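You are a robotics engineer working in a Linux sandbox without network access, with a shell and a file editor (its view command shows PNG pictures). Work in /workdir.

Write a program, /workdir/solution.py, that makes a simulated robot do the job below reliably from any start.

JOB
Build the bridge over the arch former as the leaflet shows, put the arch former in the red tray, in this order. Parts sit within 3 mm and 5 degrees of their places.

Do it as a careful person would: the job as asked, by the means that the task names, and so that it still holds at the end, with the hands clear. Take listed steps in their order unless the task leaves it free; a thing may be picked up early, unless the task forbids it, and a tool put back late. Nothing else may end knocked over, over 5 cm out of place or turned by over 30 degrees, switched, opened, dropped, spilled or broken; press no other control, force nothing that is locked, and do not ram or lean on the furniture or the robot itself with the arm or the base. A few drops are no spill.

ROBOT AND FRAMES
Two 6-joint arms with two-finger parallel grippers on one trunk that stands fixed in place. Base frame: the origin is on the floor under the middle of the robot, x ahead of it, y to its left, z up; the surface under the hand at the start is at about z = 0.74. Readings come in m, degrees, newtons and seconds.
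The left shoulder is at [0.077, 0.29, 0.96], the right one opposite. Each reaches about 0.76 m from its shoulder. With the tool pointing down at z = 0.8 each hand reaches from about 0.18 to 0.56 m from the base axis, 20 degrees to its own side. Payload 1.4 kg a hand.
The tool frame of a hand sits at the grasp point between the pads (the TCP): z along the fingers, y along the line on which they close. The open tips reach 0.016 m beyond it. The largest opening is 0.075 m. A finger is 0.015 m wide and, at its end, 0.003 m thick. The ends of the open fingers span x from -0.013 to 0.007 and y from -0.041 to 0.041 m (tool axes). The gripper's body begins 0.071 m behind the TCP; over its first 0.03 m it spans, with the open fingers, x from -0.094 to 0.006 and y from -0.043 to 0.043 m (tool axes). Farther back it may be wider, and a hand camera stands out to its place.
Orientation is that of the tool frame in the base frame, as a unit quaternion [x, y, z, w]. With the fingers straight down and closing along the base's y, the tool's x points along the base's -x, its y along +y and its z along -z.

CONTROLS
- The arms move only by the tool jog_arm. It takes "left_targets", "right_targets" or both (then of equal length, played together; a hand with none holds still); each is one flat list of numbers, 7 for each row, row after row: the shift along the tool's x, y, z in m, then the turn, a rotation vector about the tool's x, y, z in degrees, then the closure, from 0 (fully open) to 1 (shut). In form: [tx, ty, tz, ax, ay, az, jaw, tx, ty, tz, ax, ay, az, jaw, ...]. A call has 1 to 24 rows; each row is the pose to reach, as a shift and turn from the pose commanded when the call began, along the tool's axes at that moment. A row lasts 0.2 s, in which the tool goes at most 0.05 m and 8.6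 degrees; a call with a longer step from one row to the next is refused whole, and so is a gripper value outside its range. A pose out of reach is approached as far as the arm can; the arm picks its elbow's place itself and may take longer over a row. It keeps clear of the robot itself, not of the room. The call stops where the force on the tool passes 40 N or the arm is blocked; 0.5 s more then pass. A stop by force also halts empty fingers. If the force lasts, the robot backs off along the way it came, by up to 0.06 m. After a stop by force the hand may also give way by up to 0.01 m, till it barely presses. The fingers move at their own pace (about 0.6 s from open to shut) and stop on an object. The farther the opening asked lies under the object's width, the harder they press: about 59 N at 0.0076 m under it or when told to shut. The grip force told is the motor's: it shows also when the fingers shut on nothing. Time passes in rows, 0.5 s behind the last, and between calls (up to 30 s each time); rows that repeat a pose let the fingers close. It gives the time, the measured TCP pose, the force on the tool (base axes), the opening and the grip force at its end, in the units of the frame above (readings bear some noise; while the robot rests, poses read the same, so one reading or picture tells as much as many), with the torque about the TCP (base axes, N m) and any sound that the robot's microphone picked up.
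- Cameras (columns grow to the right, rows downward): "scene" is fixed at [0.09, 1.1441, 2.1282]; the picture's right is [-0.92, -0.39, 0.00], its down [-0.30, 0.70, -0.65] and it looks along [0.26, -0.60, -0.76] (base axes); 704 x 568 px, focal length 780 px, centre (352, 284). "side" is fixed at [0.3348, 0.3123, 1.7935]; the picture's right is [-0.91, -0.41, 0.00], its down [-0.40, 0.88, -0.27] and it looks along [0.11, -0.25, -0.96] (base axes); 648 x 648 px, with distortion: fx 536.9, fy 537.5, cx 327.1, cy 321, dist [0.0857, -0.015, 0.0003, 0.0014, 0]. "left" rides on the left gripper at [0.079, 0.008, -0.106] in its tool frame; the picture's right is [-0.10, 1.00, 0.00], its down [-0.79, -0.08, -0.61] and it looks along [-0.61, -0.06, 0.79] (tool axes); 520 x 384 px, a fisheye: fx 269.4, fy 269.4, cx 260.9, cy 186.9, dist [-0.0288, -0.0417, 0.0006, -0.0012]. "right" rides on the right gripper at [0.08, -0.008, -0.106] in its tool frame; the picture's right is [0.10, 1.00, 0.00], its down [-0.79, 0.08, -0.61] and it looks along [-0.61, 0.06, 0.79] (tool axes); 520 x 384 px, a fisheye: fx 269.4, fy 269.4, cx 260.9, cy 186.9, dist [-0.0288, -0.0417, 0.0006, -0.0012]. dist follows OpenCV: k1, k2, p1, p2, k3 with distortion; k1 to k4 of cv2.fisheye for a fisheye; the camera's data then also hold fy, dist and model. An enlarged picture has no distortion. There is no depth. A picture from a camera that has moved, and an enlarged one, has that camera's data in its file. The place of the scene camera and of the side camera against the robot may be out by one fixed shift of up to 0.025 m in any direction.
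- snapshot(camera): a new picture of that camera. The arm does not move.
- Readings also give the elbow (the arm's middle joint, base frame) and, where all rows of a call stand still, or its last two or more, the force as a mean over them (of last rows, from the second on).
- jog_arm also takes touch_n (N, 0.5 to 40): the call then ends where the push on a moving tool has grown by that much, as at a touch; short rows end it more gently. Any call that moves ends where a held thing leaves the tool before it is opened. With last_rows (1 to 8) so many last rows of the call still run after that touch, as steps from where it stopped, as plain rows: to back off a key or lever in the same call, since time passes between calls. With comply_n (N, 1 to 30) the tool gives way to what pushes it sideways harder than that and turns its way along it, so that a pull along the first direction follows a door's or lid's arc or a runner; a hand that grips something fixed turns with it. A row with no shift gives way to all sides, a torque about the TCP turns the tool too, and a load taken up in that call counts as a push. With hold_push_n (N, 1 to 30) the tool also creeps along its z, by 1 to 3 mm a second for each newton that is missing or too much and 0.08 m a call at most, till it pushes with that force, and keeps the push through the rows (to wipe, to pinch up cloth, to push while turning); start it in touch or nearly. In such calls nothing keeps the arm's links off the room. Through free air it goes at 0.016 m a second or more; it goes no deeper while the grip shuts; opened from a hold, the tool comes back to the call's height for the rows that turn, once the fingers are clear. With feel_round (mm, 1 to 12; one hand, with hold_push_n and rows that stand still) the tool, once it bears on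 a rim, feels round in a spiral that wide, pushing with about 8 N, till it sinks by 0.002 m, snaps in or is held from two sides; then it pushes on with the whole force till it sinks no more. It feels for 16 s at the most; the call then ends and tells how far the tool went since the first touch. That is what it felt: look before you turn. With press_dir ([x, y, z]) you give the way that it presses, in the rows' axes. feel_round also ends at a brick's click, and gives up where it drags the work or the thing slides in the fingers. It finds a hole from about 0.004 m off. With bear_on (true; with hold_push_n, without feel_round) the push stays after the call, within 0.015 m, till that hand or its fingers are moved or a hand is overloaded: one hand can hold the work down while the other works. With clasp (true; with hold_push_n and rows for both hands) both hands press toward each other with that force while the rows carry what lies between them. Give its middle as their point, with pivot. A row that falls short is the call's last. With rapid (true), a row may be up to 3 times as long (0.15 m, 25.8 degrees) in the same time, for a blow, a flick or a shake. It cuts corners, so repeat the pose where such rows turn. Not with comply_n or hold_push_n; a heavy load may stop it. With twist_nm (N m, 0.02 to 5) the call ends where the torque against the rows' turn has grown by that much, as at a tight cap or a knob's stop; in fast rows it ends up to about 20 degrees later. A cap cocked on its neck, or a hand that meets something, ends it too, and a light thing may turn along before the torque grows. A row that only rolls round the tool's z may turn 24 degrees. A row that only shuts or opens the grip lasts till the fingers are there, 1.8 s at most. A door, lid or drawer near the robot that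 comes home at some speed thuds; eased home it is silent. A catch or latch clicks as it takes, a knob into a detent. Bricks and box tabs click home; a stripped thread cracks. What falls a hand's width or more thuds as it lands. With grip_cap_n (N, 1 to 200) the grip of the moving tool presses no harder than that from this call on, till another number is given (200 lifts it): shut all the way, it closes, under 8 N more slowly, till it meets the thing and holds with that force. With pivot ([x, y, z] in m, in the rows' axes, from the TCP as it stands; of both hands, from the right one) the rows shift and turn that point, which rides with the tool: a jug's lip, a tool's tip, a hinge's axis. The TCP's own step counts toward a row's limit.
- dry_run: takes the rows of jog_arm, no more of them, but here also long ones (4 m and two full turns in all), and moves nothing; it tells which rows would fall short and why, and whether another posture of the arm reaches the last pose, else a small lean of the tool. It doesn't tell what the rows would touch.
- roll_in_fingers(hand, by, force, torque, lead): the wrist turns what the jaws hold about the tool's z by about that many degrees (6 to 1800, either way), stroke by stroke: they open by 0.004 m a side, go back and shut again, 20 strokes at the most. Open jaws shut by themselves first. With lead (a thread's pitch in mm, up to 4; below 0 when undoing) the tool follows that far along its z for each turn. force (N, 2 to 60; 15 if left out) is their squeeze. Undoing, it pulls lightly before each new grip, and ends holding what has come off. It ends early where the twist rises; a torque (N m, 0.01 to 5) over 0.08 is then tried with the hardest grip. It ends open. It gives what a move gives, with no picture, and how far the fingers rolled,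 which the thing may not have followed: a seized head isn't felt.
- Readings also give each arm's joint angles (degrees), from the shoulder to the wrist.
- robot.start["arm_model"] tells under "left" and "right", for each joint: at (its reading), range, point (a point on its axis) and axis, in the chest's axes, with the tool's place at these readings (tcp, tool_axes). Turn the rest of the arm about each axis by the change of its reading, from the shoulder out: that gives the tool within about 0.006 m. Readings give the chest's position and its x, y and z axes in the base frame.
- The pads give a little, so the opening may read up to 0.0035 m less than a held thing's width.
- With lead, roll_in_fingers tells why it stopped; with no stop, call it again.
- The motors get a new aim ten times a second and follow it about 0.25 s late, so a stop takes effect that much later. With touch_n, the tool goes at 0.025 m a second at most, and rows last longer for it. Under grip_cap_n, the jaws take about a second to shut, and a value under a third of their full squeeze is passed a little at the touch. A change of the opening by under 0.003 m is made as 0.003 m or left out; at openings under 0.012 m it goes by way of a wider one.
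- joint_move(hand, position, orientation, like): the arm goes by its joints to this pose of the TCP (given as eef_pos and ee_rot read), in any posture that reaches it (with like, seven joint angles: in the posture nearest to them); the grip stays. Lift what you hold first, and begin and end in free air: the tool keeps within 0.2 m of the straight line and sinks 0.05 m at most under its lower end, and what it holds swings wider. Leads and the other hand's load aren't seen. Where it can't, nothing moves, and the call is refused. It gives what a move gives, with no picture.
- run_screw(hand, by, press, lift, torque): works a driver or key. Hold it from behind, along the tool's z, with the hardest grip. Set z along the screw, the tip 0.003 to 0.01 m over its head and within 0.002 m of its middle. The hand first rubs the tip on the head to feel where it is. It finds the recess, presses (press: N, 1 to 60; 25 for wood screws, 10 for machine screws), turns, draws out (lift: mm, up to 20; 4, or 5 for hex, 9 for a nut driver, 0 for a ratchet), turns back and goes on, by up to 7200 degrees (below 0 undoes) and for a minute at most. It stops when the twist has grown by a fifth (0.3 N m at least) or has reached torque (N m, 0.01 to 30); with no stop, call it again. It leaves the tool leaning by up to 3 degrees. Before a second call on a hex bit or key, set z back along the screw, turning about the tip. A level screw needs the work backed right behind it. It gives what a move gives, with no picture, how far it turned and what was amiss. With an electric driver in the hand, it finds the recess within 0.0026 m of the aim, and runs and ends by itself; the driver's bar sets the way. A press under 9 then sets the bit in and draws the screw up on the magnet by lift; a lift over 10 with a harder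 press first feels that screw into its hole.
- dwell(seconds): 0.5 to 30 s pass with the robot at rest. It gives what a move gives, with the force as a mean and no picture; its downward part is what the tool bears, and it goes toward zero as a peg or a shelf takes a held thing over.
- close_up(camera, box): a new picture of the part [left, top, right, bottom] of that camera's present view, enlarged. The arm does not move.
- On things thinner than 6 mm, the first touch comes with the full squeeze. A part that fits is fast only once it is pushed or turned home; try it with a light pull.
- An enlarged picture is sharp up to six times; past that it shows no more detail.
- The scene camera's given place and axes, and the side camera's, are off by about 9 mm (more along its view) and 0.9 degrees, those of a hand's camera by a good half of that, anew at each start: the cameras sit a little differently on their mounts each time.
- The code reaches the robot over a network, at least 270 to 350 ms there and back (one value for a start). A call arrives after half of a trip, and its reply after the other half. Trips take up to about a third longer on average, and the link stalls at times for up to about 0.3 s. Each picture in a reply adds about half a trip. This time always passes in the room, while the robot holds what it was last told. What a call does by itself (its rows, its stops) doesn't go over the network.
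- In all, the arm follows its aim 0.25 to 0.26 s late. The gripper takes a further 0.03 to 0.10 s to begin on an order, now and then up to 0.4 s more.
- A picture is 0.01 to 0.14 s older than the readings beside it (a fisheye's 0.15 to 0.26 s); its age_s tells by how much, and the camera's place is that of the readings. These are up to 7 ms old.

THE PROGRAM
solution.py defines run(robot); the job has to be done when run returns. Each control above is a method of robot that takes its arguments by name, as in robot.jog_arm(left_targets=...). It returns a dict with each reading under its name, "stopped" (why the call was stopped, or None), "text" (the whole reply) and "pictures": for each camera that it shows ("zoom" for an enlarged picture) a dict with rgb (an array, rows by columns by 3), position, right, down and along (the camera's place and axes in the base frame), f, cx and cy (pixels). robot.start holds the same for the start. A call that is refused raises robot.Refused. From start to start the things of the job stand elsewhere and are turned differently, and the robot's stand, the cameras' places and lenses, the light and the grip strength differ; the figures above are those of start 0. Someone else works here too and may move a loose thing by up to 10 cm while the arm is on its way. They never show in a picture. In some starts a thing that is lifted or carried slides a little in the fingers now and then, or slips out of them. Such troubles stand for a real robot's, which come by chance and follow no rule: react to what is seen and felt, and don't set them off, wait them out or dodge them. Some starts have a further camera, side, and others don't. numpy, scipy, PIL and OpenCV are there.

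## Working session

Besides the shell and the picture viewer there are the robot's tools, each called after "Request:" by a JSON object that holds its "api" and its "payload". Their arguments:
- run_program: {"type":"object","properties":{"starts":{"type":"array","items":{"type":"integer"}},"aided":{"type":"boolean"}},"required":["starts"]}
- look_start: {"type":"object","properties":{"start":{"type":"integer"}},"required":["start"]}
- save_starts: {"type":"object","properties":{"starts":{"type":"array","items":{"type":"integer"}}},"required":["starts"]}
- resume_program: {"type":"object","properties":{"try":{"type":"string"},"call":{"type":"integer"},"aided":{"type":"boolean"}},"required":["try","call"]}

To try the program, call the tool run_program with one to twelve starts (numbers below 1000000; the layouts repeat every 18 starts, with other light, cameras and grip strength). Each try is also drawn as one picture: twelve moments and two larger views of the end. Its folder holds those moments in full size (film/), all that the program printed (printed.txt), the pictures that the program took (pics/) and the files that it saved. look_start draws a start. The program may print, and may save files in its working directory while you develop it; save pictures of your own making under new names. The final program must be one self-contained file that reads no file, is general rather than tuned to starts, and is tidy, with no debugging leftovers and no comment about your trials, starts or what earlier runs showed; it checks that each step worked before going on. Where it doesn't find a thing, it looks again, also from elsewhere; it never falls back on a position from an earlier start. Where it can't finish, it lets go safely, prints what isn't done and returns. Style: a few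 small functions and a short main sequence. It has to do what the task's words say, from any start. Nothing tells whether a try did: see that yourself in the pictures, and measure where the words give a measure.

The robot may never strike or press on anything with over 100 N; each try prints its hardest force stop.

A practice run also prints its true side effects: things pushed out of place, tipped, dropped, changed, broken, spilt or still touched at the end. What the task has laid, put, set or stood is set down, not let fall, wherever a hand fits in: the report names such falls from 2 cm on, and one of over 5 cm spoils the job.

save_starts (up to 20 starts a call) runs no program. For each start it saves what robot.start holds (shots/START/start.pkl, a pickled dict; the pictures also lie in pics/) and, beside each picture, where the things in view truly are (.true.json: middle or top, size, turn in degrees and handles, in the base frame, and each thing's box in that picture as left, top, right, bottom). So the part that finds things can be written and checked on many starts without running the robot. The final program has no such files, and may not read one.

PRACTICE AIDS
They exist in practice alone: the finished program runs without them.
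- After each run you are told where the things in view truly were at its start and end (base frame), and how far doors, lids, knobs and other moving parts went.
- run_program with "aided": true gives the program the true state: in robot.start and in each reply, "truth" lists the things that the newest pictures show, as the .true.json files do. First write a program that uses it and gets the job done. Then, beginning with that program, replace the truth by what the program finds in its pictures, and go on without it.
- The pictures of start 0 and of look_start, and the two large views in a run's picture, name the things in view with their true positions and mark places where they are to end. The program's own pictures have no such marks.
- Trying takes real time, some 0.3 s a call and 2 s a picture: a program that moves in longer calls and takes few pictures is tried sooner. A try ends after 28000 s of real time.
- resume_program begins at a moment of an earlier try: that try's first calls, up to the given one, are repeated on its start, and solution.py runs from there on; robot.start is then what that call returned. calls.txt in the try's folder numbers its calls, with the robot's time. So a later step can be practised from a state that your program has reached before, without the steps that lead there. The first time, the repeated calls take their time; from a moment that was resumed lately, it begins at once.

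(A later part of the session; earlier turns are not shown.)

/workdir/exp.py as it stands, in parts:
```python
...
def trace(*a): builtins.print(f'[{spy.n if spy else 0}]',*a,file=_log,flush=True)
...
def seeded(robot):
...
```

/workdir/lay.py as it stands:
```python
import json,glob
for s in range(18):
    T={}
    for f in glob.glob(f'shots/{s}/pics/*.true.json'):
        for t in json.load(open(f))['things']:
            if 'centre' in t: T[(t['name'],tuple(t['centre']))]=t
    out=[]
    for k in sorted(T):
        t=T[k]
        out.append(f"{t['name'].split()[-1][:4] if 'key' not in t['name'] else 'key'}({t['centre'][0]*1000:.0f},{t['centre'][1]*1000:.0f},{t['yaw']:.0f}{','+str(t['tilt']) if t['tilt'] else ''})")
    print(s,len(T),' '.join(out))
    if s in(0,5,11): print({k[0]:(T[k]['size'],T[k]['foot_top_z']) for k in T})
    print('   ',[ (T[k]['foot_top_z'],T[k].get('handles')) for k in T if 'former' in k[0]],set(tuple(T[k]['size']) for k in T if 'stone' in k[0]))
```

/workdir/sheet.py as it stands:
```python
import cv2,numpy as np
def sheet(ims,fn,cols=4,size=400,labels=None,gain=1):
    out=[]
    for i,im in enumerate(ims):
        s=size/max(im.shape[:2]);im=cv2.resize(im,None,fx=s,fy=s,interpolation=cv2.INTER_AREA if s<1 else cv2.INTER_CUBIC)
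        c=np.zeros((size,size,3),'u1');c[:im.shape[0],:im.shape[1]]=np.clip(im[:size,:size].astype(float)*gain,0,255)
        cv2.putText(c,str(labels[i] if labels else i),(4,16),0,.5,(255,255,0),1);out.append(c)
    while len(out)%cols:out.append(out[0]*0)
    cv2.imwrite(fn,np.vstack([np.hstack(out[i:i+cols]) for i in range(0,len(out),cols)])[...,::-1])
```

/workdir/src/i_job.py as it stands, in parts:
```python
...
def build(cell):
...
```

```bash
cd /workdir; cat src/i_job.py; cat exp.py lib.py solution.py t3.py t4.py
```

```text
# ---------------------------------------------------------------- the bridge, in the leaflet's order

SITES = [("former", np.eye(4)),
         *(("abutment", shift(0, 99.3 * s, -6) @ turn(Z, 90 - 90 * s)) for s in (1, -1)),
         *(("stone", shift(z=-12.6) @ turn(X, angle * s) @ shift(z=73.1)) for angle in (54, 36, 18) for s in (1, -1)),
         ("keystone", shift(z=60.5)),
         *(("pier", shift(0, 117 * s, 33.2)) for s in (1, -1)),
         ("deck", shift(z=88.8)),
         ("lamp", shift(z=96.8))]
TILTS = {"abutment": range(3, 18, 2), "stone": range(0, 23, 2), "keystone": range(0, 23, 2), "deck": range(0, 23, 2)}


def goals_for(kind, T):
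    """Poses for letting go of a part whose place is T, and their costs.

    Far from the robot the hand cannot close along x, so a part goes in near edge first; a stone at the crown can also be
    held by its upper edges and slide the last few mm.
    """
    tilts = np.array(TILTS.get(kind, [0]))
    edge = pose(T[:3, 3] - 22 * MM * X)
    goals, costs = edge @ turn(Y, -tilts) @ inv(edge) @ T, tilts * (tilts / 6 if kind == "abutment" else 1.0)
    if "stone" in kind and T[2, 2] > 0.9:
        drops = np.arange(8, 15, 2)
        goals, costs = np.concatenate([goals, T @ shift(z=drops)]), np.r_[costs, drops]
    return (goals[:, None] @ symmetries(kind)).reshape(-1, 4, 4), np.repeat(costs, len(symmetries(kind)))


def plan(cell, parts, goals, costs, patience=2):
    """The next move on the way to the goals; it takes another part aside where that one is in the way."""
    planner = Planner(cell.arms, cell.fixed(), cell.loose())
    for rests, twists in ((1, [0]), (1, range(-30, 31, 6)), (4, range(-42, 43, 6))):
        move = planner.first_move(parts, goals, costs, cell.stages(parts[0], rests=rests), twists)
        if move:
            break
    else:
        raise Trouble(f"no grasp takes the {parts[0].kind} there")
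    if not move.in_the_way:
        return move
    if not patience:
        raise Trouble(f"the {move.in_the_way[0].kind} is in the way")
    return plan_aside(cell, move.in_the_way[0], move.hands + [move.part.shape.body.at(move.goal)], patience - 1)


def plan_aside(cell, part, avoid=(), patience=2):
    stages = cell.stages(part, [*avoid, part.body])
    if not len(stages):
        raise Trouble(f"there is no room to lay the {part.kind} aside")
    move = plan(cell, [part], stages, apart(stages, part.T)[0] / 100, patience)
    move.last = False
    return move


def walled_in(cell, part):
    """Whether the bridge will bar the way to the part by the time that it is needed."""
    needed = max(i for i, (kind, _) in enumerate(SITES) if kind == part.kind)
    bridge = [SHAPES[kind].body.at(cell.plate.T @ site) for kind, site in SITES[:needed]]
    stages = cell.stages(part)
    return not Planner(cell.arms, Body.joined([cell.fixed()] + bridge), []).first_move([part], stages, np.zeros(len(stages)), stages[:0])


def sight_bridge(cell, arm, view):
    """Where the plate is, as this arm sees it from here."""
    loose = [part.body for part in cell.parts if part.site is None]
    fit = Fit(cell.bridge(), cell.plate.T, view, (2, 0.5), arm.blockers() + loose)
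    note("bridge", Part("plate", cell.plate.T), fit)
    if fit.score < 0.3:
        raise Trouble("the bridge does not show where it stood")
    return fit.T


def choose_goal(cell, move, plate, site):
    """The best pose for letting go, now that the part's seat in the fingers is known."""
    arm, (goals, costs) = move.arm, goals_for(move.part.kind, plate @ site)
    tools = goals @ inv(arm.held)
    costs = np.where((apart(goals, move.goal)[1] < 30) & (arm.room(tools) > 0.5), costs, np.inf)
    fixed = cell.fixed().at(plate @ inv(cell.plate.T))
    for best in np.argsort(costs)[:np.isfinite(costs).sum()]:
        if arm.body(tools[best], [move.width, move.opening]).gap(fixed) > 0.2:
            return goals[best]
    raise Trouble(f"the {move.part.kind} sits too far askew in the fingers")


def way_in(kind, goal, site):
    """The poses by which a part goes the last bit: the first is just clear of what it meets, the last is where it is let go."""
    outward = np.sign(site[1, 3])
    if kind == "abutment":       # the near inner corner dips into the pocket, and then slides up against its walls
        corner = pose(apply(goal, [0, -32.7 * MM, 0]))
        dipped = corner @ turn(X, 2 * outward) @ inv(corner) @ goal
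        return [shift(x, y * outward, z) @ dipped for x, y, z in ((1.3, 1.3, 11), (1.3, 1.3, 2), (-1, -1, 2), (-0.3, -0.3, 0))] + [shift(z=-0.5) @ goal]
    if kind == "stone":          # it leans on the steeper of the two faces that bear it
        bias = outward * (36 - np.degrees(np.arccos(site[2, 2]))) / 36
        return [shift(z=6) @ goal, shift(0, 1.2 * bias, 1.2) @ goal]
    return [shift(z={"former": 8, "keystone": 8}.get(kind, 13)) @ goal, shift(z=-1) @ goal]


def build_in(cell, move, site):
    """Sets the held part in its place on the bridge and looks whether it sits there."""
    arm, part = move.arm, move.part
    around = [apply(cell.plate.T @ site, box((-45, 45), (-55, 55), (-20, 10)) * MM)]

    def way():
        plate = sight_bridge(cell, arm, check_hold(cell, arm, move.width, around))
        return way_in(part.kind, choose_goal(cell, move, plate, site), site)

    travel(cell, arm, shift(z=35) @ move.goal @ inv(arm.held))
    poses = way()
    for _ in range(4):
        arm.move(poses[0] @ inv(arm.held), pace=6)
        poses = way()
        trace("hover miss", between(poses[0], part.T))
        for T in poses[1:]:
            arm.move(T @ inv(arm.held), pace=2.5, touching=True)
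            trace("  lag", between(arm.aim, arm.read), arm.force)
        poses = way()
        trace("end miss", between(poses[-1], part.T))
        if between(poses[-1], part.T)[2] < 3:
            break
    let_go(arm, move.opening)
    part.T = cell.plate.T @ site
    view = arm.look(np.vstack([part.body.corners, *around]), 20)
    plate = sight_bridge(cell, arm, view)
    fit = Fit(part.shape, plate @ site, view, (2, 2), arm.blockers() + [body.at(plate @ inv(cell.plate.T)) for body in cell.bodies(without=part)])
    note("built", part, fit)
    part.T = cell.plate.T @ inv(plate) @ fit.T
    trace("SITS", part.kind, between(cell.plate.T @ site, part.T), round(fit.score, 2))
    part.site = site


def carry_out(cell, move, site=None):
    trace("MOVE", describe(move))
    if not close_on(cell, move):
        return
    move.arm.move(shift(z=30) @ move.arm.tool, pace=6)
    check_hold(cell, move.arm, move.width)
    if move.last and site is not None:
        build_in(cell, move, site)
    else:
        lay_down(cell, move)


def draw_former(cell):
    former, tray = cell.of_kind("former")[0], cell.of_kind("tray")[0]
    former.site = None
    goals = tray.T @ shift(z=4) @ turn(Z, np.arange(0, 360, 15)) @ shift(13)
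    move = plan(cell, [former], goals, np.zeros(len(goals)))
    trace("MOVE", describe(move))
    close_on(cell, move)
    arm = move.arm
    T = arm.tool
    for x in (0, 10, 25, 45, 65):
        arm.move(shift(-x, 0, -0.7) @ T, pace=3, touching=True)
        trace("  lag", between(arm.aim, arm.read), arm.force)
    arm.move(shift(-10, 0, 30) @ arm.tool, pace=6)
    check_hold(cell, arm, move.width)
    lay_down(cell, move)


def build(cell):
    for part in cell.loose():
        for _ in range(4):
            if part.kind != "former" and walled_in(cell, part):
                carry_out(cell, plan_aside(cell, part))
            else:
                break
    for kind, site in SITES:
        for _ in range(8):
            if not any(part.site is site for part in cell.parts):
                carry_out(cell, plan(cell, [part for part in cell.loose() if part.kind == kind], *goals_for(kind, cell.plate.T @ site)), site)
    draw_former(cell)
    for arm in cell.arms:
        park(cell, arm)
import glob as _g
for _f in sorted(_g.glob('/workdir/src/[a-z]_*.py')): exec(compile(open(_f).read(),_f,'exec'))
import pickle,time,json,os,sys,builtins,traceback
from sheet import sheet
from lib import layout,draw
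np.set_printoptions(precision=2,suppress=True,linewidth=200)
PL={0:(585,50),1:(535,50),2:(535,-200),3:(535,50),4:(535,50),5:(635,0),6:(635,50),7:(635,0),8:(585,-50),9:(485,0),10:(535,0),11:(585,-50),12:(535,-50),13:(585,-50),14:(585,-50),15:(585,50),16:(535,100),17:(535,0)}
START=int(os.getcwd().split('start')[-1].split('_')[0]) if 'start' in os.getcwd() else 0
_log=open('log.txt','w') if 'runs' in os.getcwd() else sys.stdout
class Spy:
    def __init__(s,robot):s.r=robot;s.start=robot.start;s.last=None;s.Refused=robot.Refused;s.n=0;s.t=0
    def __getattr__(s,n):
        def f(**k):
            s.last=getattr(s.r,n)(**k);s.n+=1;s.t=s.last.get('time_s',s.t)
            if s.last['stopped'] or 'out of reach' in s.last['text']:trace('STOP',[l for l in s.last['text'].split('\n') if not l.startswith(('left_','right_','chest'))])
            return s.last
        return f
spy=None;N=[0]
def trace(*a): builtins.print(f'[{spy.n if spy else 0}]',*a,file=_log,flush=True)
def note(tag,part,fit):
    os.makedirs('fits',exist_ok=True);N[0]+=1
    im=draw(fit.view,[(fit.shape,fit.T)],fit.blockers);cv2.putText(im,f'{N[0]} {tag} {part.kind} {fit.score:.2f}',(5,im.shape[0]-8),0,.7,(255,255,0),2)
    cv2.imwrite(f'fits/{N[0]:03d}.jpg',im[...,::-1])
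    trace(f'   #{N[0]}',tag,part.kind,f'{fit.score:.2f}',fit.count,between(fit.guess,fit.T))
def describe(m):
    T=m.goal@m.grasp
    return f"{m.arm.name} {m.part.kind} w{m.width:.0f} twist {m.twist} from {m.part.T[:2,3]*1000} to {m.goal[:3,3]*1000} last={m.last} tilt {np.degrees(np.arcsin(abs(m.goal[2,0]))):.0f} lean {'u' if T[2,0]>0 else 'd'}{np.degrees(np.arccos(-T[2,2])):.0f}"
def seeded(robot):
    global spy
    spy=Spy(robot);cell=Cell(spy)
    P=shift(*PL[START%18],756)
    for a in cell.arms:park(cell,a)
    for a in cell.arms:
        for w in(75,45):
            a.grip(w);sh=finger_outline(a.width)
            v=a.look(apply(a.tool,box((-40,6),(-45,45),(-25,16))*MM));v.T=a.mount
            f=Fit(sh,np.eye(4),v,(np.sqrt(a.covariance[15,15])+.3,.5));a.learn_mount(f);trace('finger',round(f.score,2),a.errors[15:])
        a.grip(75)
        for i,(dx,dy,z,lean,yaw,roll) in enumerate([(-130,0,180,15,0,0),(-110,30,160,25,-40,0),(-70,-20,150,20,-60,30),(-110,0,150,40,-20,-15),(-80,60,160,20,70,10)]):
            for back in range(0,200,10):
                T=P@shift(dx-back,dy*a.side,z)@turn(X,-a.side*roll)@turn(Y,-lean)@turn(Z,-a.side*yaw)@DOWN
                if a.room(T)>8:break
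            a.follow([a.joints(T)])
            v=a.look(apply(P,box((-95,45),(-150,150),[0])*MM))
            f=Fit(SHAPES['plate'],P,v,(20,4) if i==0 else (6,1.5),a.blockers());trace('plate',round(f.score,2),f.count,between(P,f.T))
            if f.score>.5:a.learn_landmark(P,f)
        trace(a.errors);park(cell,a)
    cell.plate=Part('plate',P);cell.parts=[Part(k,T) for k,T,_ in layout(START)]
    return cell
# dev: loads the src modules into this namespace
import glob as _g
for _f in sorted(_g.glob('/workdir/src/[a-z]_*.py')): exec(compile(open(_f).read(),_f,'exec'))
import pickle,time,json,os,sys
from sheet import sheet
np.set_printoptions(precision=2,suppress=True,linewidth=200)
def draw(v,items,blockers=(),gain=1.3):
    im=np.clip(v.image*gain,0,255).astype('u1')
    for sh,T in items:
        for p in edge_points(sh,T,v,list(blockers),6)[0]:cv2.circle(im,(int(round(p[0]*8)),int(round(p[1]*8))),7,(0,255,255),-1,cv2.LINE_AA,3)
    return im
KIND={'abutment block':'abutment','arch stone':'stone','keystone':'keystone','bridge pier':'pier','road deck':'deck','model lamp post':'lamp','arch former':'former','red tray':'tray'}
def true_T(t):
    k=KIND[t['name']];c=np.array(t['centre'])
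    if k=='former': return pose([c[0],c[1],c[2]-.0305])@turn(Z,t['yaw']+90)@shift(32)
    return pose([c[0],c[1],t['foot_top_z'][0]])@turn(Z,t['yaw']-(0 if k=='tray' else 90))
def layout(s):
    T={}
    for f in _g.glob(f'/workdir/shots/{s%18}/pics/*.true.json'):
        for t in json.load(open(f))['things']:
            if 'centre' in t: T[(t['name'],tuple(t['centre']))]=t
    return [(KIND[k[0]],true_T(T[k]),T[k]) for k in sorted(T)]
import sys;sys.path.insert(0,'/workdir')
from exp import *
def viewpoint(arm,target,lean,yaw=0,distance=330):
    R=turn(Z,yaw)@turn(Y,-lean)@DOWN
    sight=R[:3,:3]@[-np.sin(18*DEG),0,np.cos(18*DEG)]
    return pose(target-sight*distance*MM)@R@pose(-arm.mount[:3,3])
def run(robot):
    cell=seeded(robot);P=cell.plate.T;out=[]
    def shot(a,target,T,tag):
        travel(cell,a,T);trace(tag,a.name,'room',a.room(T),between(T,a.tool))
        v=a.look(apply(a.tool@a.mount,box((-1,1),(-1,1),[1])))
        out.append((tag,a.name,dict(rgb=v.image.astype('u1'),f=v.f,cx=v.centre[0],cy=v.centre[1]),v.T,a.tool,a.width,a.read@a.given_mount,a.read))
    for a in cell.arms:
        t=np.array([.53,-.04,.74]);shot(a,t,viewpoint(a,t,15,-10*a.side,420),'plate')
        for dx,dy,lean in((-200,130,0),(-20,130,15),(-20,390,15),(-200,390,0)):
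            t=apply(P,np.array([dx,dy*a.side,-16])*MM);shot(a,t,viewpoint(a,t,lean),'survey')
        park(cell,a)
    pickle.dump(out,open('data.pkl','wb'))
    sheet([o[2]['rgb'] for o in out],'sheet0.png',5,380)
from v0 import *
def views(run):
    for tag,name,pic,T,tool,w,camread,read in pickle.load(open(f'runs/{run}/data.pkl','rb')):
        yield tag,name,View(pic,T),[b.at(tool) for b in fingers(w)+[PALM]]
if __name__=='__main__':
  ims=[]
  for s in(2,3,7,9,12):
    for i,(tag,name,v,bl) in enumerate(views(f'012_start{s}')):
        if i not in(1,9):continue
        im=cv2.GaussianBlur(v.image,(0,0),1.2)+2
        ok=im[:250][(im[:250].max(2)/im[:250].min(2)<1.25)&(im[:250].mean(2)>80)];tb=np.median(ok,0);print(s,name,v.f,tb)
        n=np.log(im/tb)[:300]
        ims.append(np.clip(np.dstack([128+(n[...,0]-n[...,1])*700,200+n[...,1]*200,128+(n[...,2]-n[...,1])*700]),0,255).astype('u1'))
  cv2.imwrite('/tmp/s.png',np.vstack([np.hstack(ims[i:i+3]) for i in(0,3,6)])[...,::-1])
from t3 import *
import collections
def sil(v,solids):
    m=np.zeros(v.image.shape[:2],'u1')
    for c in solids:
        px,d=v.project(c)
        if d.min()>.01:cv2.fillConvexPoly(m,cv2.convexHull(px.round().astype('i4')),1)
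    return m
S=collections.defaultdict(list)
for s in(2,3,7,9,12):
    P=shift(*PL[s],756)
    for i,(tag,name,v,bl) in enumerate(views(f'012_start{s}')):
        im=cv2.GaussianBlur(v.image,(0,0),1.)+2
        ok=im[:250][(im[:250].max(2)/im[:250].min(2)<1.25)&(im[:250].mean(2)>80)];tb=np.median(ok,0)
        n=np.log(im/tb);F=np.dstack([n[...,1],n[...,0]-n[...,1],n[...,2]-n[...,1]])
        B=Body.joined(bl);hid=cv2.dilate(sil(v,np.split(B.corners,B.first_corner[1:])),np.ones((9,9)))
        allm=hid.copy()
        for k,T,_ in layout(s)+[('plate',P,0)]:
            sh=SHAPES[k];px=v.project(apply(T,sh.middle))[0]
            allm|=cv2.dilate(sil(v,[apply(T,c) for _,c in sh.solids]),np.ones((15,15)))
            if not(20<px[0]<500 and 20<px[1]<260):continue
            f=Fit(sh,moved(T,[3,0,0]),v,(5,5,1,.5,.5,3),bl)
            if f.score<.55:continue
            m=sil(v,[apply(f.T,c) for col,c in sh.solids if col==sh.solids[0][0]])&(1-sil(v,[apply(f.T,c) for col,c in sh.solids if col!=sh.solids[0][0]]))
            m=cv2.erode(m,np.ones((4,4)))&(1-hid)
            if m.sum()>10:S[k].append(np.percentile(F[m>0],[10,50,90],axis=0))
        tm=sil(v,[apply(P,box((-280,100),(-500,500),[-16])*MM)])&(1-allm)
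        if tm.sum()>500:S['table'].append(np.percentile(F[tm>0],[1,50,99],axis=0))
for k,a in S.items():
    a=np.array(a);print(f'{k:9}{len(a):4}',*[f'{n}[{np.percentile(a[:,0,i],3):.2f} {np.median(a[:,1,i]):.2f} {np.percentile(a[:,2,i],97):.2f}]' for i,n in enumerate(('g','warm','blue'))])
```

```bash
cd /workdir; cat v0.py; ls runs shots start0/pics
```

```text
from lib import *
class VArm(Arm):
    def __init__(s,name):
        s.name=name;s.side=1 if name=='left' else -1;s.errors=np.zeros(21)
PL={0:(585,50),1:(535,50),2:(535,-200),3:(535,50),4:(535,50),5:(635,0),6:(635,50),7:(635,0),8:(585,-50),9:(485,0),10:(535,0),11:(585,-50),12:(535,-50),13:(585,-50),14:(585,-50),15:(585,50),16:(535,100),17:(535,0)}
def vcell(s):
    c=Cell.__new__(Cell);c.arms=[VArm('left'),VArm('right')];c.plate=Part('plate',shift(*PL[s],756));c.parts=[Part(k,T) for k,T,_ in layout(s)]
    return c
def desc(m):
    pass
    return f"{m.arm.name[0].upper()}{m.part.kind[:4]}w{m.width:.0f}"+(f'~{m.twist}' if m.twist else '')+('' if m.last else f"->({m.goal[0,3]*1000:.0f},{m.goal[1,3]*1000:.0f})")
if __name__=='__main__':
  for s in map(int,sys.argv[1:]):
    c=vcell(s);out=[];t0=time.time();n=0
    for p in c.loose():
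        for it in range(4):
            if p.kind=='former' or not walled_in(c,p):break
            try:m=plan_aside(c,p)
            except Trouble as e:out.append(f'!!{e}');break
            m.part.T=m.goal;out.append('W'+desc(m));n+=1
    for kind,site in SITES:
        for it in range(8):
            goals,costs=goals_for(kind,c.plate.T@site)
            try:m=plan(c,[p for p in c.loose() if p.kind==kind],goals,costs)
            except Trouble as e:
                out.append(f'!!{kind}:{e}');p=[p for p in c.loose() if p.kind==kind][0];p.T=c.plate.T@site;p.site=site;break
            n+=1;m.part.T=m.goal;d=desc(m)
            if m.last:
                tilt=np.degrees(np.arcsin(abs(m.goal[2,0]))) if kind!='lamp' else 0
                T=m.goal@m.grasp
                out.append(d+(f't{tilt:.0f}' if tilt>.5 else '')+(f'^{apart(m.goal,c.plate.T@site)[0]:.0f}' if tilt<.5 and apart(m.goal,c.plate.T@site)[0]>1 else '')+('u' if T[2,0]>0 else 'd')+f'{np.degrees(np.arccos(-T[2,2])):.0f}');m.part.T=c.plate.T@site;m.part.site=site;break
            out.append(d)
        else: out.append('LOOP')
    print(s,PL[s],n,f'{time.time()-t0:.0f}s',' '.join(out),flush=True)
runs:
001_start0
003_start0
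004_start0
005_start0
005_start1
005_start5
005_start9
006_start0
006_start18
006_start36
006_start54
007_start0
008_start0
008_start18
008_start36
008_start54
009_start0
010_start0
010_start1
011_start0
011_start1
011_start10
011_start19
012_start12
012_start2
012_start3
012_start5
012_start7
012_start9

shots:
0
1
10
11
12
13
14
15
16
17
2
3
4
5
6
7
8
9

start0/pics:
000_left.json
000_left.png
000_right.json
000_right.png
000_scene.json
000_scene.png
000_side.json
000_side.png
```

View /workdir/start0/pics/000_scene.png

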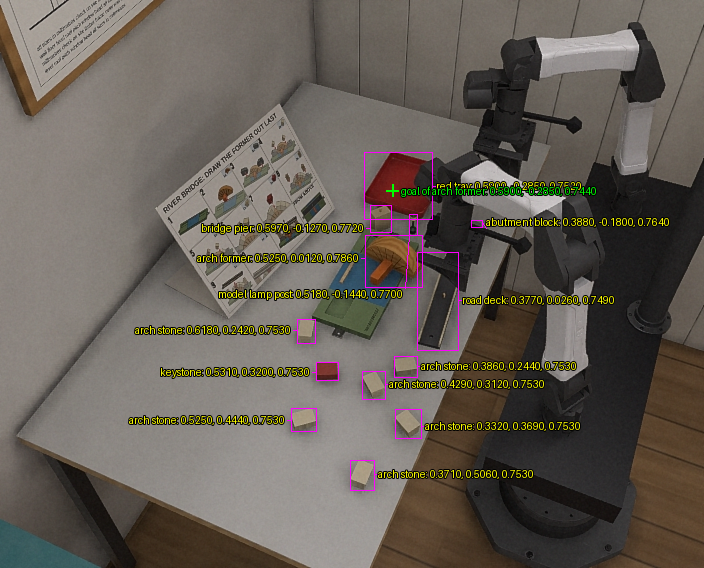

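View /workdir/runs/012_start7/sheet0.png

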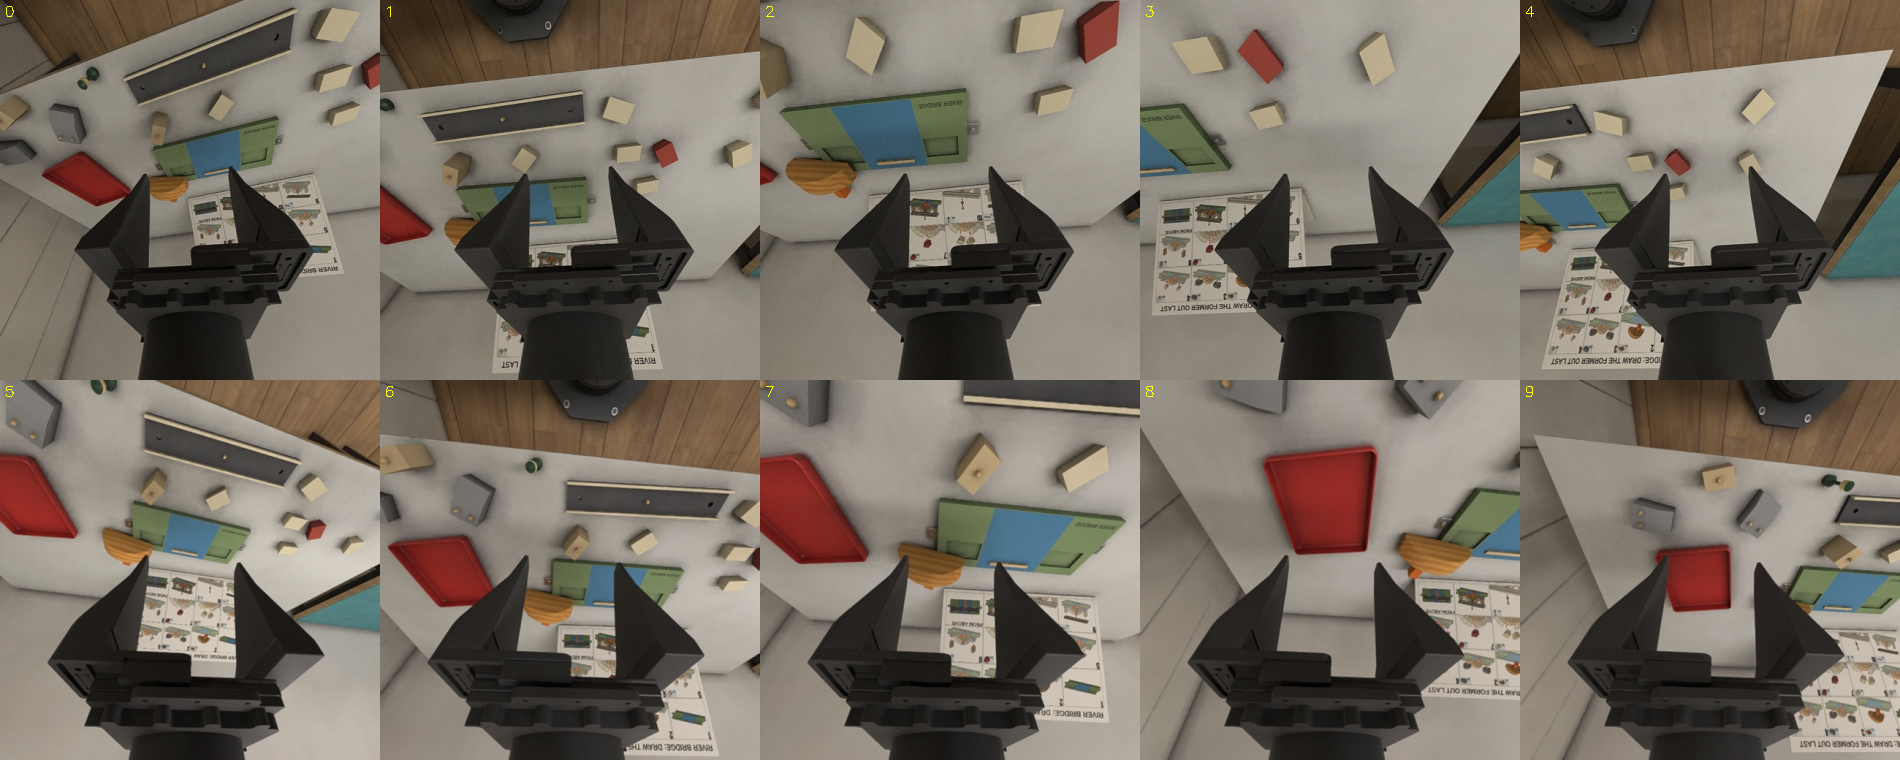

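```bash
cd /workdir; cp solution.py survey_collect.py; cat > solution.py <<'E'
import sys;sys.path.insert(0,'/workdir')
from exp import *
def run(robot):
    try: build(seeded(robot))
    except Exception: trace(traceback.format_exc())
E
cat fits.py; python3 lay.py | head -60
```

```text
import sys,glob,cv2,numpy as np
from sheet import sheet
d=glob.glob(f'/workdir/runs/{sys.argv[1]}*')[0];ns=[]
for a in sys.argv[2:]:
    ns+=list(range(int(a.split('-')[0]),int(a.split('-')[1])+1)) if '-' in a else [int(a)]
ims=[cv2.imread(f'{d}/fits/{n:03d}.jpg') for n in ns];ims=[i[...,::-1] for i in ims if i is not None]
sheet(ims,'/tmp/s.png',min(len(ims),4 if len(ims)>6 else 3),400 if len(ims)>6 else 520)
0 15 bloc(388,-180,25) bloc(430,-383,-35) form(525,12,170) ston(332,369,-120) ston(371,506,-178) ston(386,244,-57) ston(429,312,-131) ston(525,444,131) ston(618,242,16) pier(437,-256,-99) pier(597,-127,142) key(531,320,-64) post(518,-144,-129) tray(590,-285,-90) deck(377,26,96)
{'abutment block': ([0.065, 0.044, 0.048], [0.74, 0.788]), 'arch stone': ([0.031, 0.044, 0.026], [0.74, 0.766]), 'keystone': ([0.031, 0.044, 0.026], [0.74, 0.766]), 'bridge pier': ([0.026, 0.044, 0.064], [0.74, 0.804]), 'road deck': ([0.28, 0.05, 0.019], [0.74, 0.759]), 'model lamp post': ([0.018, 0.018, 0.061], [0.74, 0.801]), 'arch former': ([0.131, 0.105, 0.061], [0.756, 0.817]), 'red tray': ([0.19, 0.16, 0.025], [0.74, 0.765])}
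    [([0.756, 0.817], [[0.529, 0.039, 0.771]])] {(0.031, 0.044, 0.026)}
1 15 bloc(307,-306,24) bloc(347,-221,-14) form(533,114,-10) ston(334,392,-173) ston(341,238,-147) ston(379,325,21) ston(387,-24,-62) ston(388,77,10) ston(608,218,175) pier(396,-142,23) pier(460,-125,9) key(536,415,86) post(417,-263,70) tray(540,-285,-90) deck(316,33,-91)
    [([0.756, 0.817], [[0.528, 0.087, 0.771]])] {(0.031, 0.044, 0.026)}
2 15 bloc(300,-305,152) bloc(355,-404,169) form(428,-116,-113) ston(279,135,176) ston(319,48,-82) ston(329,216,72) ston(410,72,2) ston(608,65,80) ston(629,-141,4) pier(276,-523,144) pier(373,-556,94) key(485,80,4) post(302,-637,-170) tray(540,-535,-90) deck(376,-218,-76)
    [([0.756, 0.817], [[0.403, -0.105, 0.771]])] {(0.031, 0.044, 0.026)}
3 15 bloc(326,-321,137) bloc(355,-222,-150) form(579,176,-163,12) ston(319,341,178) ston(327,410,-176) ston(350,226,-120) ston(395,394,-20) ston(414,470,-153) ston(449,331,1) pier(435,-426,-141) pier(604,-38,50) key(581,351,-142) post(480,-111,53) tray(540,-285,-90) deck(367,24,101)
    [([0.74, 0.833], [[0.568, 0.203, 0.773]])] {(0.031, 0.044, 0.026)}
4 15 bloc(309,-369,76) bloc(363,-128,-114) form(560,-86,89) ston(263,302,-28) ston(285,516,-150) ston(329,342,-24) ston(401,413,125) ston(452,279,-67) ston(479,404,-36) pier(396,-240,46) pier(468,-132,-5) key(387,325,7) post(339,-271,105) tray(540,-285,-90) deck(343,89,-94)
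    [([0.756, 0.817], [[0.588, -0.086, 0.771]])] {(0.031, 0.044, 0.026)}
5 15 bloc(422,-468,63) bloc(471,-243,75) form(675,-164,-168,16) ston(400,419,-8) ston(462,16,-3) ston(472,179,16) ston(492,253,-128) ston(533,367,-164) ston(616,326,81) pier(452,-382,-173) pier(494,-165,-155) key(632,261,64) post(456,-89,35) tray(640,-335,-90) deck(394,-9,-86)
{'abutment block': ([0.065, 0.044, 0.048], [0.74, 0.788]), 'arch stone': ([0.031, 0.044, 0.026], [0.74, 0.766]), 'keystone': ([0.031, 0.044, 0.026], [0.74, 0.766]), 'bridge pier': ([0.026, 0.044, 0.064], [0.74, 0.804]), 'road deck': ([0.28, 0.05, 0.019], [0.74, 0.759]), 'model lamp post': ([0.018, 0.018, 0.061], [0.74, 0.801]), 'arch former': ([0.131, 0.105, 0.061], [0.74, 0.827]), 'red tray': ([0.19, 0.16, 0.025], [0.74, 0.765])}
    [([0.74, 0.827], [[0.669, -0.134, 0.776]])] {(0.031, 0.044, 0.026)}
6 15 bloc(370,-190,85) bloc(471,-200,140) form(616,145,-13) ston(390,219,-32) ston(421,291,106) ston(445,526,87) ston(446,382,6) ston(521,450,93) ston(641,311,-11) pier(485,-97,22) pier(699,-36,95) key(572,279,-105) post(430,-345,14) tray(640,-285,-90) deck(472,90,-85)
    [([0.756, 0.817], [[0.61, 0.118, 0.771]])] {(0.031, 0.044, 0.026)}
7 15 bloc(419,-240,-28) bloc(442,-428,-101) form(689,-116,88,12) ston(395,506,45) ston(398,254,-20) ston(472,78,-134) ston(476,281,-178) ston(501,500,-61) ston(560,332,8) pier(366,-320,-164) pier(476,-57,58) key(486,354,121) post(357,-132,30) tray(599,-341,10) deck(396,59,-88)
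    [([0.74, 0.828], [[0.717, -0.114, 0.768]])] {(0.031, 0.044, 0.026)}
8 15 bloc(366,-333,21) bloc(444,-207,97) form(564,-153,-152) ston(364,195,178) ston(366,269,-92) ston(419,465,176) ston(478,220,-176) ston(543,372,-40) ston(578,180,129) pier(364,-466,-116) pier(450,-389,-79) key(675,43,36) post(364,-231,-93) tray(590,-385,-90) deck(375,-59,-89)
    [([0.756, 0.817], [[0.551, -0.129, 0.771]])] {(0.031, 0.044, 0.026)}
9 15 bloc(233,-340,91) bloc(303,-242,-97) form(530,99,41) ston(242,194,124) ston(309,143,-103) ston(336,262,43) ston(367,349,-161) ston(434,467,76) ston(533,435,-112) pier(320,-446,53) pier(364,-321,-45) key(525,272,0) post(331,-375,-164) tray(490,-335,-90) deck(291,-43,-66)
    [([0.756, 0.817], [[0.549, 0.078, 0.771]])] {(0.031, 0.044, 0.026)}
10 15 bloc(296,-382,113) bloc(307,-256,-8) form(596,110,-74,14) ston(294,216,-8) ston(313,439,175) ston(395,307,-134) ston(442,224,-96) ston(481,377,-151) ston(550,328,134) pier(404,-193,135) pier(640,-172,-14) key(449,499,101) post(373,-439,52) tray(540,-335,-90) deck(365,16,-108)
    [([0.74, 0.825], [[0.567, 0.102, 0.775]])] {(0.031, 0.044, 0.026)}
11 15 bloc(373,-353,7) bloc(447,-255,81) form(589,24,-15) ston(396,342,172) ston(454,91,166) ston(492,264,73) ston(532,198,-46) ston(551,394,90) ston(686,212,18) pier(321,-155,-175) pier(348,-276,-17) key(440,-95,-37) post(346,-453,-32) tray(590,-385,-90) deck(375,-50,-90)
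{'abutment block': ([0.065, 0.044, 0.048], [0.74, 0.788]), 'arch stone': ([0.031, 0.044, 0.026], [0.74, 0.766]), 'keystone': ([0.031, 0.044, 0.026], [0.74, 0.766]), 'bridge pier': ([0.026, 0.044, 0.064], [0.74, 0.804]), 'road deck': ([0.28, 0.05, 0.019], [0.74, 0.759]), 'model lamp post': ([0.018, 0.018, 0.061], [0.74, 0.801]), 'arch former': ([0.131, 0.105, 0.061], [0.756, 0.817]), 'red tray': ([0.19, 0.16, 0.025], [0.74, 0.765])}
    [([0.756, 0.817], [[0.581, -0.003, 0.771]])] {(0.031, 0.044, 0.026)}
12 15 bloc(314,-297,72) bloc(320,-486,118) form(567,-109,-164) ston(371,127,154) ston(378,-27,-30) ston(401,238,-146) ston(408,317,-130) ston(574,226,136) ston(620,328,163) pier(282,-188,-32) pier(408,-139,63) key(295,363,37) post(404,-193,110) tray(502,-374,120) deck(298,13,-89)
    [([0.756, 0.817], [[0.559, -0.082, 0.771]])] {(0.031, 0.044, 0.026)}
13 15 bloc(359,-332,64) bloc(483,-525,16) form(418,-138,-112,10) ston(361,217,73) ston(396,108,128) ston(515,275,172) ston(607,283,128) ston(622,172,87) ston(667,113,-31) pier(447,-349,-170) pier(585,-242,103) key(379,300,129) post(475,-286,-130) tray(590,-385,-90) deck(347,-82,-90)
    [([0.74, 0.829], [[0.392, -0.126, 0.772]])] {(0.031, 0.044, 0.026)}
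14 15 bloc(362,-516,-103) bloc(431,-379,-124) form(517,25,-178) ston(443,279,6) ston(467,399,161) ston(479,147,-147) ston(534,256,-106) ston(607,139,17) ston(625,220,-64) pier(366,-298,63) pier(461,-252,154) key(329,155,-106) post(532,-222,126) tray(590,-385,-90) deck(365,-99,-94)
    [([0.756, 0.817], [[0.516, 0.052, 0.771]])] {(0.031, 0.044, 0.026)}
15 15 bloc(392,-176,125) bloc(403,-367,-129) form(538,-21,129) ston(428,367,20) ston(454,159,-74) ston(459,476,-126) ston(511,304,18) ston(540,509,-61) ston(691,355,139) pier(337,-281,61) pier(466,-179,-1) key(363,261,-123) post(321,-341,-32) tray(590,-285,-90) deck(351,50,102)
    [([0.756, 0.817], [[0.559, -0.004, 0.771]])] {(0.031, 0.044, 0.026)}
16 15 bloc(381,-176,47) bloc(465,-92,-161) form(513,6,-180) ston(306,373,103) ston(362,294,36) ston(532,319,140) ston(591,405,-39) ston(599,249,-69) ston(658,110,126) pier(290,-161,-22) pier(415,-270,-32) key(427,339,-176) post(342,-295,145) tray(540,-235,-90) deck(325,86,-64)
    [([0.756, 0.817], [[0.513, 0.033, 0.771]])] {(0.031, 0.044, 0.026)}
17 15 bloc(318,-450,-124) bloc(394,-312,-119) form(502,63,-116) ston(314,237,-97) ston(371,11,-178) ston(380,155,118) ston(445,348,-101) ston(493,439,6) ston(602,211,169) pier(339,-184,157) pier(393,-381,-92) key(596,304,114) post(577,-178,51) tray(540,-335,-90) deck(309,13,-89)
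    [([0.756, 0.817], [[0.478, 0.076, 0.771]])] {(0.031, 0.044, 0.026)}
```

Request:
{"api": "run_program", "payload": {"starts": [1,9]}}

```text
start 1: the program ran to its end; ended at 93 s after 61 calls; force stops 0; side effects: bridge centring is still touched; picture: runs/013_start1/film.png
truly, at the start (base frame, m): abutment block middle [0.347, -0.221, 0.764], turned -14.0 degrees; abutment block middle [0.307, -0.306, 0.764], turned 24.0 degrees; arch stone middle [0.387, -0.024, 0.753], turned -62.0 degrees; arch stone middle [0.388, 0.077, 0.753], turned 10.0 degrees; arch stone middle [0.334, 0.392, 0.753], turned -173.0 degrees; arch stone middle [0.379, 0.325, 0.753], turned 21.0 degrees; arch stone middle [0.608, 0.218, 0.753], turned 175.0 degrees; arch stone middle [0.341, 0.238, 0.753], turned -147.0 degrees; keystone middle [0.536, 0.415, 0.753], turned 86.0 degrees; bridge pier middle [0.396, -0.142, 0.772], turned 23.0 degrees; bridge pier middle [0.46, -0.125, 0.772], turned 9.0 degrees; road deck middle [0.316, 0.033, 0.749], turned -91.0 degrees; model lamp post middle [0.417, -0.263, 0.77], turned 70.0 degrees; arch former middle [0.533, 0.114, 0.786], turned -10.0 degrees; red tray top [0.54, -0.285, 0.744], turned -90.0 degrees; red tray middle [0.54, -0.285, 0.752], turned -90.0 degrees
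truly, at the end (base frame, m): abutment block middle [0.347, -0.221, 0.764], turned -14.0 degrees; abutment block middle [0.307, -0.306, 0.764], turned 24.0 degrees; arch stone middle [0.387, -0.024, 0.753], turned -62.0 degrees; arch stone middle [0.388, 0.077, 0.753], turned 10.0 degrees; arch stone middle [0.334, 0.392, 0.753], turned -173.0 degrees; arch stone middle [0.379, 0.325, 0.753], turned 21.0 degrees; arch stone middle [0.608, 0.218, 0.753], turned 175.0 degrees; arch stone middle [0.341, 0.238, 0.753], turned -147.0 degrees; keystone middle [0.536, 0.415, 0.753], turned 86.0 degrees; bridge pier middle [0.396, -0.142, 0.772], turned 23.0 degrees; bridge pier middle [0.46, -0.125, 0.772], turned 9.0 degrees; road deck middle [0.316, 0.033, 0.749], turned -91.0 degrees; model lamp post middle [0.417, -0.263, 0.77], turned 70.0 degrees; arch former middle [0.498, 0.054, 0.794], turned -90.0 degrees; red tray top [0.54, -0.285, 0.744], turned -90.0 degrees; leaflet middle [0.817, 0.044, 0.873], turned -102.0 degrees

start 9: the program ran to its end; ended at 121 s after 77 calls; force stops 0; side effects: none; picture: runs/013_start9/film.png
truly, at the start (base frame, m): abutment block middle [0.303, -0.242, 0.764], turned -97.0 degrees; abutment block middle [0.233, -0.34, 0.764], turned 91.0 degrees; arch stone middle [0.336, 0.262, 0.753], turned 43.0 degrees; arch stone middle [0.242, 0.194, 0.753], turned 124.0 degrees; arch stone middle [0.367, 0.349, 0.753], turned -161.0 degrees; arch stone middle [0.309, 0.143, 0.753], turned -103.0 degrees; arch stone middle [0.533, 0.435, 0.753], turned -112.0 degrees; arch stone middle [0.434, 0.467, 0.753], turned 76.0 degrees; keystone middle [0.525, 0.272, 0.753], turned 0.0 degrees; bridge pier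 middle [0.32, -0.446, 0.772], turned 53.0 degrees; bridge pier middle [0.364, -0.321, 0.772], turned -45.0 degrees; road deck middle [0.291, -0.043, 0.749], turned -66.0 degrees; model lamp post middle [0.331, -0.375, 0.77], turned -164.0 degrees; arch former middle [0.53, 0.099, 0.786], turned 41.0 degrees; red tray top [0.49, -0.335, 0.744], turned -90.0 degrees; red tray middle [0.49, -0.335, 0.752], turned -90.0 degrees
truly, at the end (base frame, m): abutment block middle [0.303, -0.242, 0.764], turned -97.0 degrees; abutment block middle [0.233, -0.34, 0.764], turned 91.0 degrees; arch stone middle [0.336, 0.262, 0.753], turned 43.0 degrees; arch stone middle [0.242, 0.194, 0.753], turned 124.0 degrees; arch stone middle [0.367, 0.349, 0.753], turned -161.0 degrees; arch stone middle [0.309, 0.143, 0.753], turned -103.0 degrees; arch stone middle [0.533, 0.435, 0.753], turned -112.0 degrees; arch stone middle [0.434, 0.467, 0.753], turned 76.0 degrees; keystone middle [0.525, 0.272, 0.753], turned 0.0 degrees; bridge pier middle [0.32, -0.446, 0.772], turned 53.0 degrees; bridge pier middle [0.364, -0.321, 0.772], turned -45.0 degrees; road deck middle [0.291, -0.043, 0.749], turned -66.0 degrees; model lamp post middle [0.331, -0.375, 0.77], turned -164.0 degrees; arch former middle [0.447, 0.001, 0.786], turned -90.0 degrees; red tray top [0.49, -0.335, 0.744], turned -90.0 degrees; red tray middle [0.49, -0.335, 0.752], turned -90.0 degrees
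```

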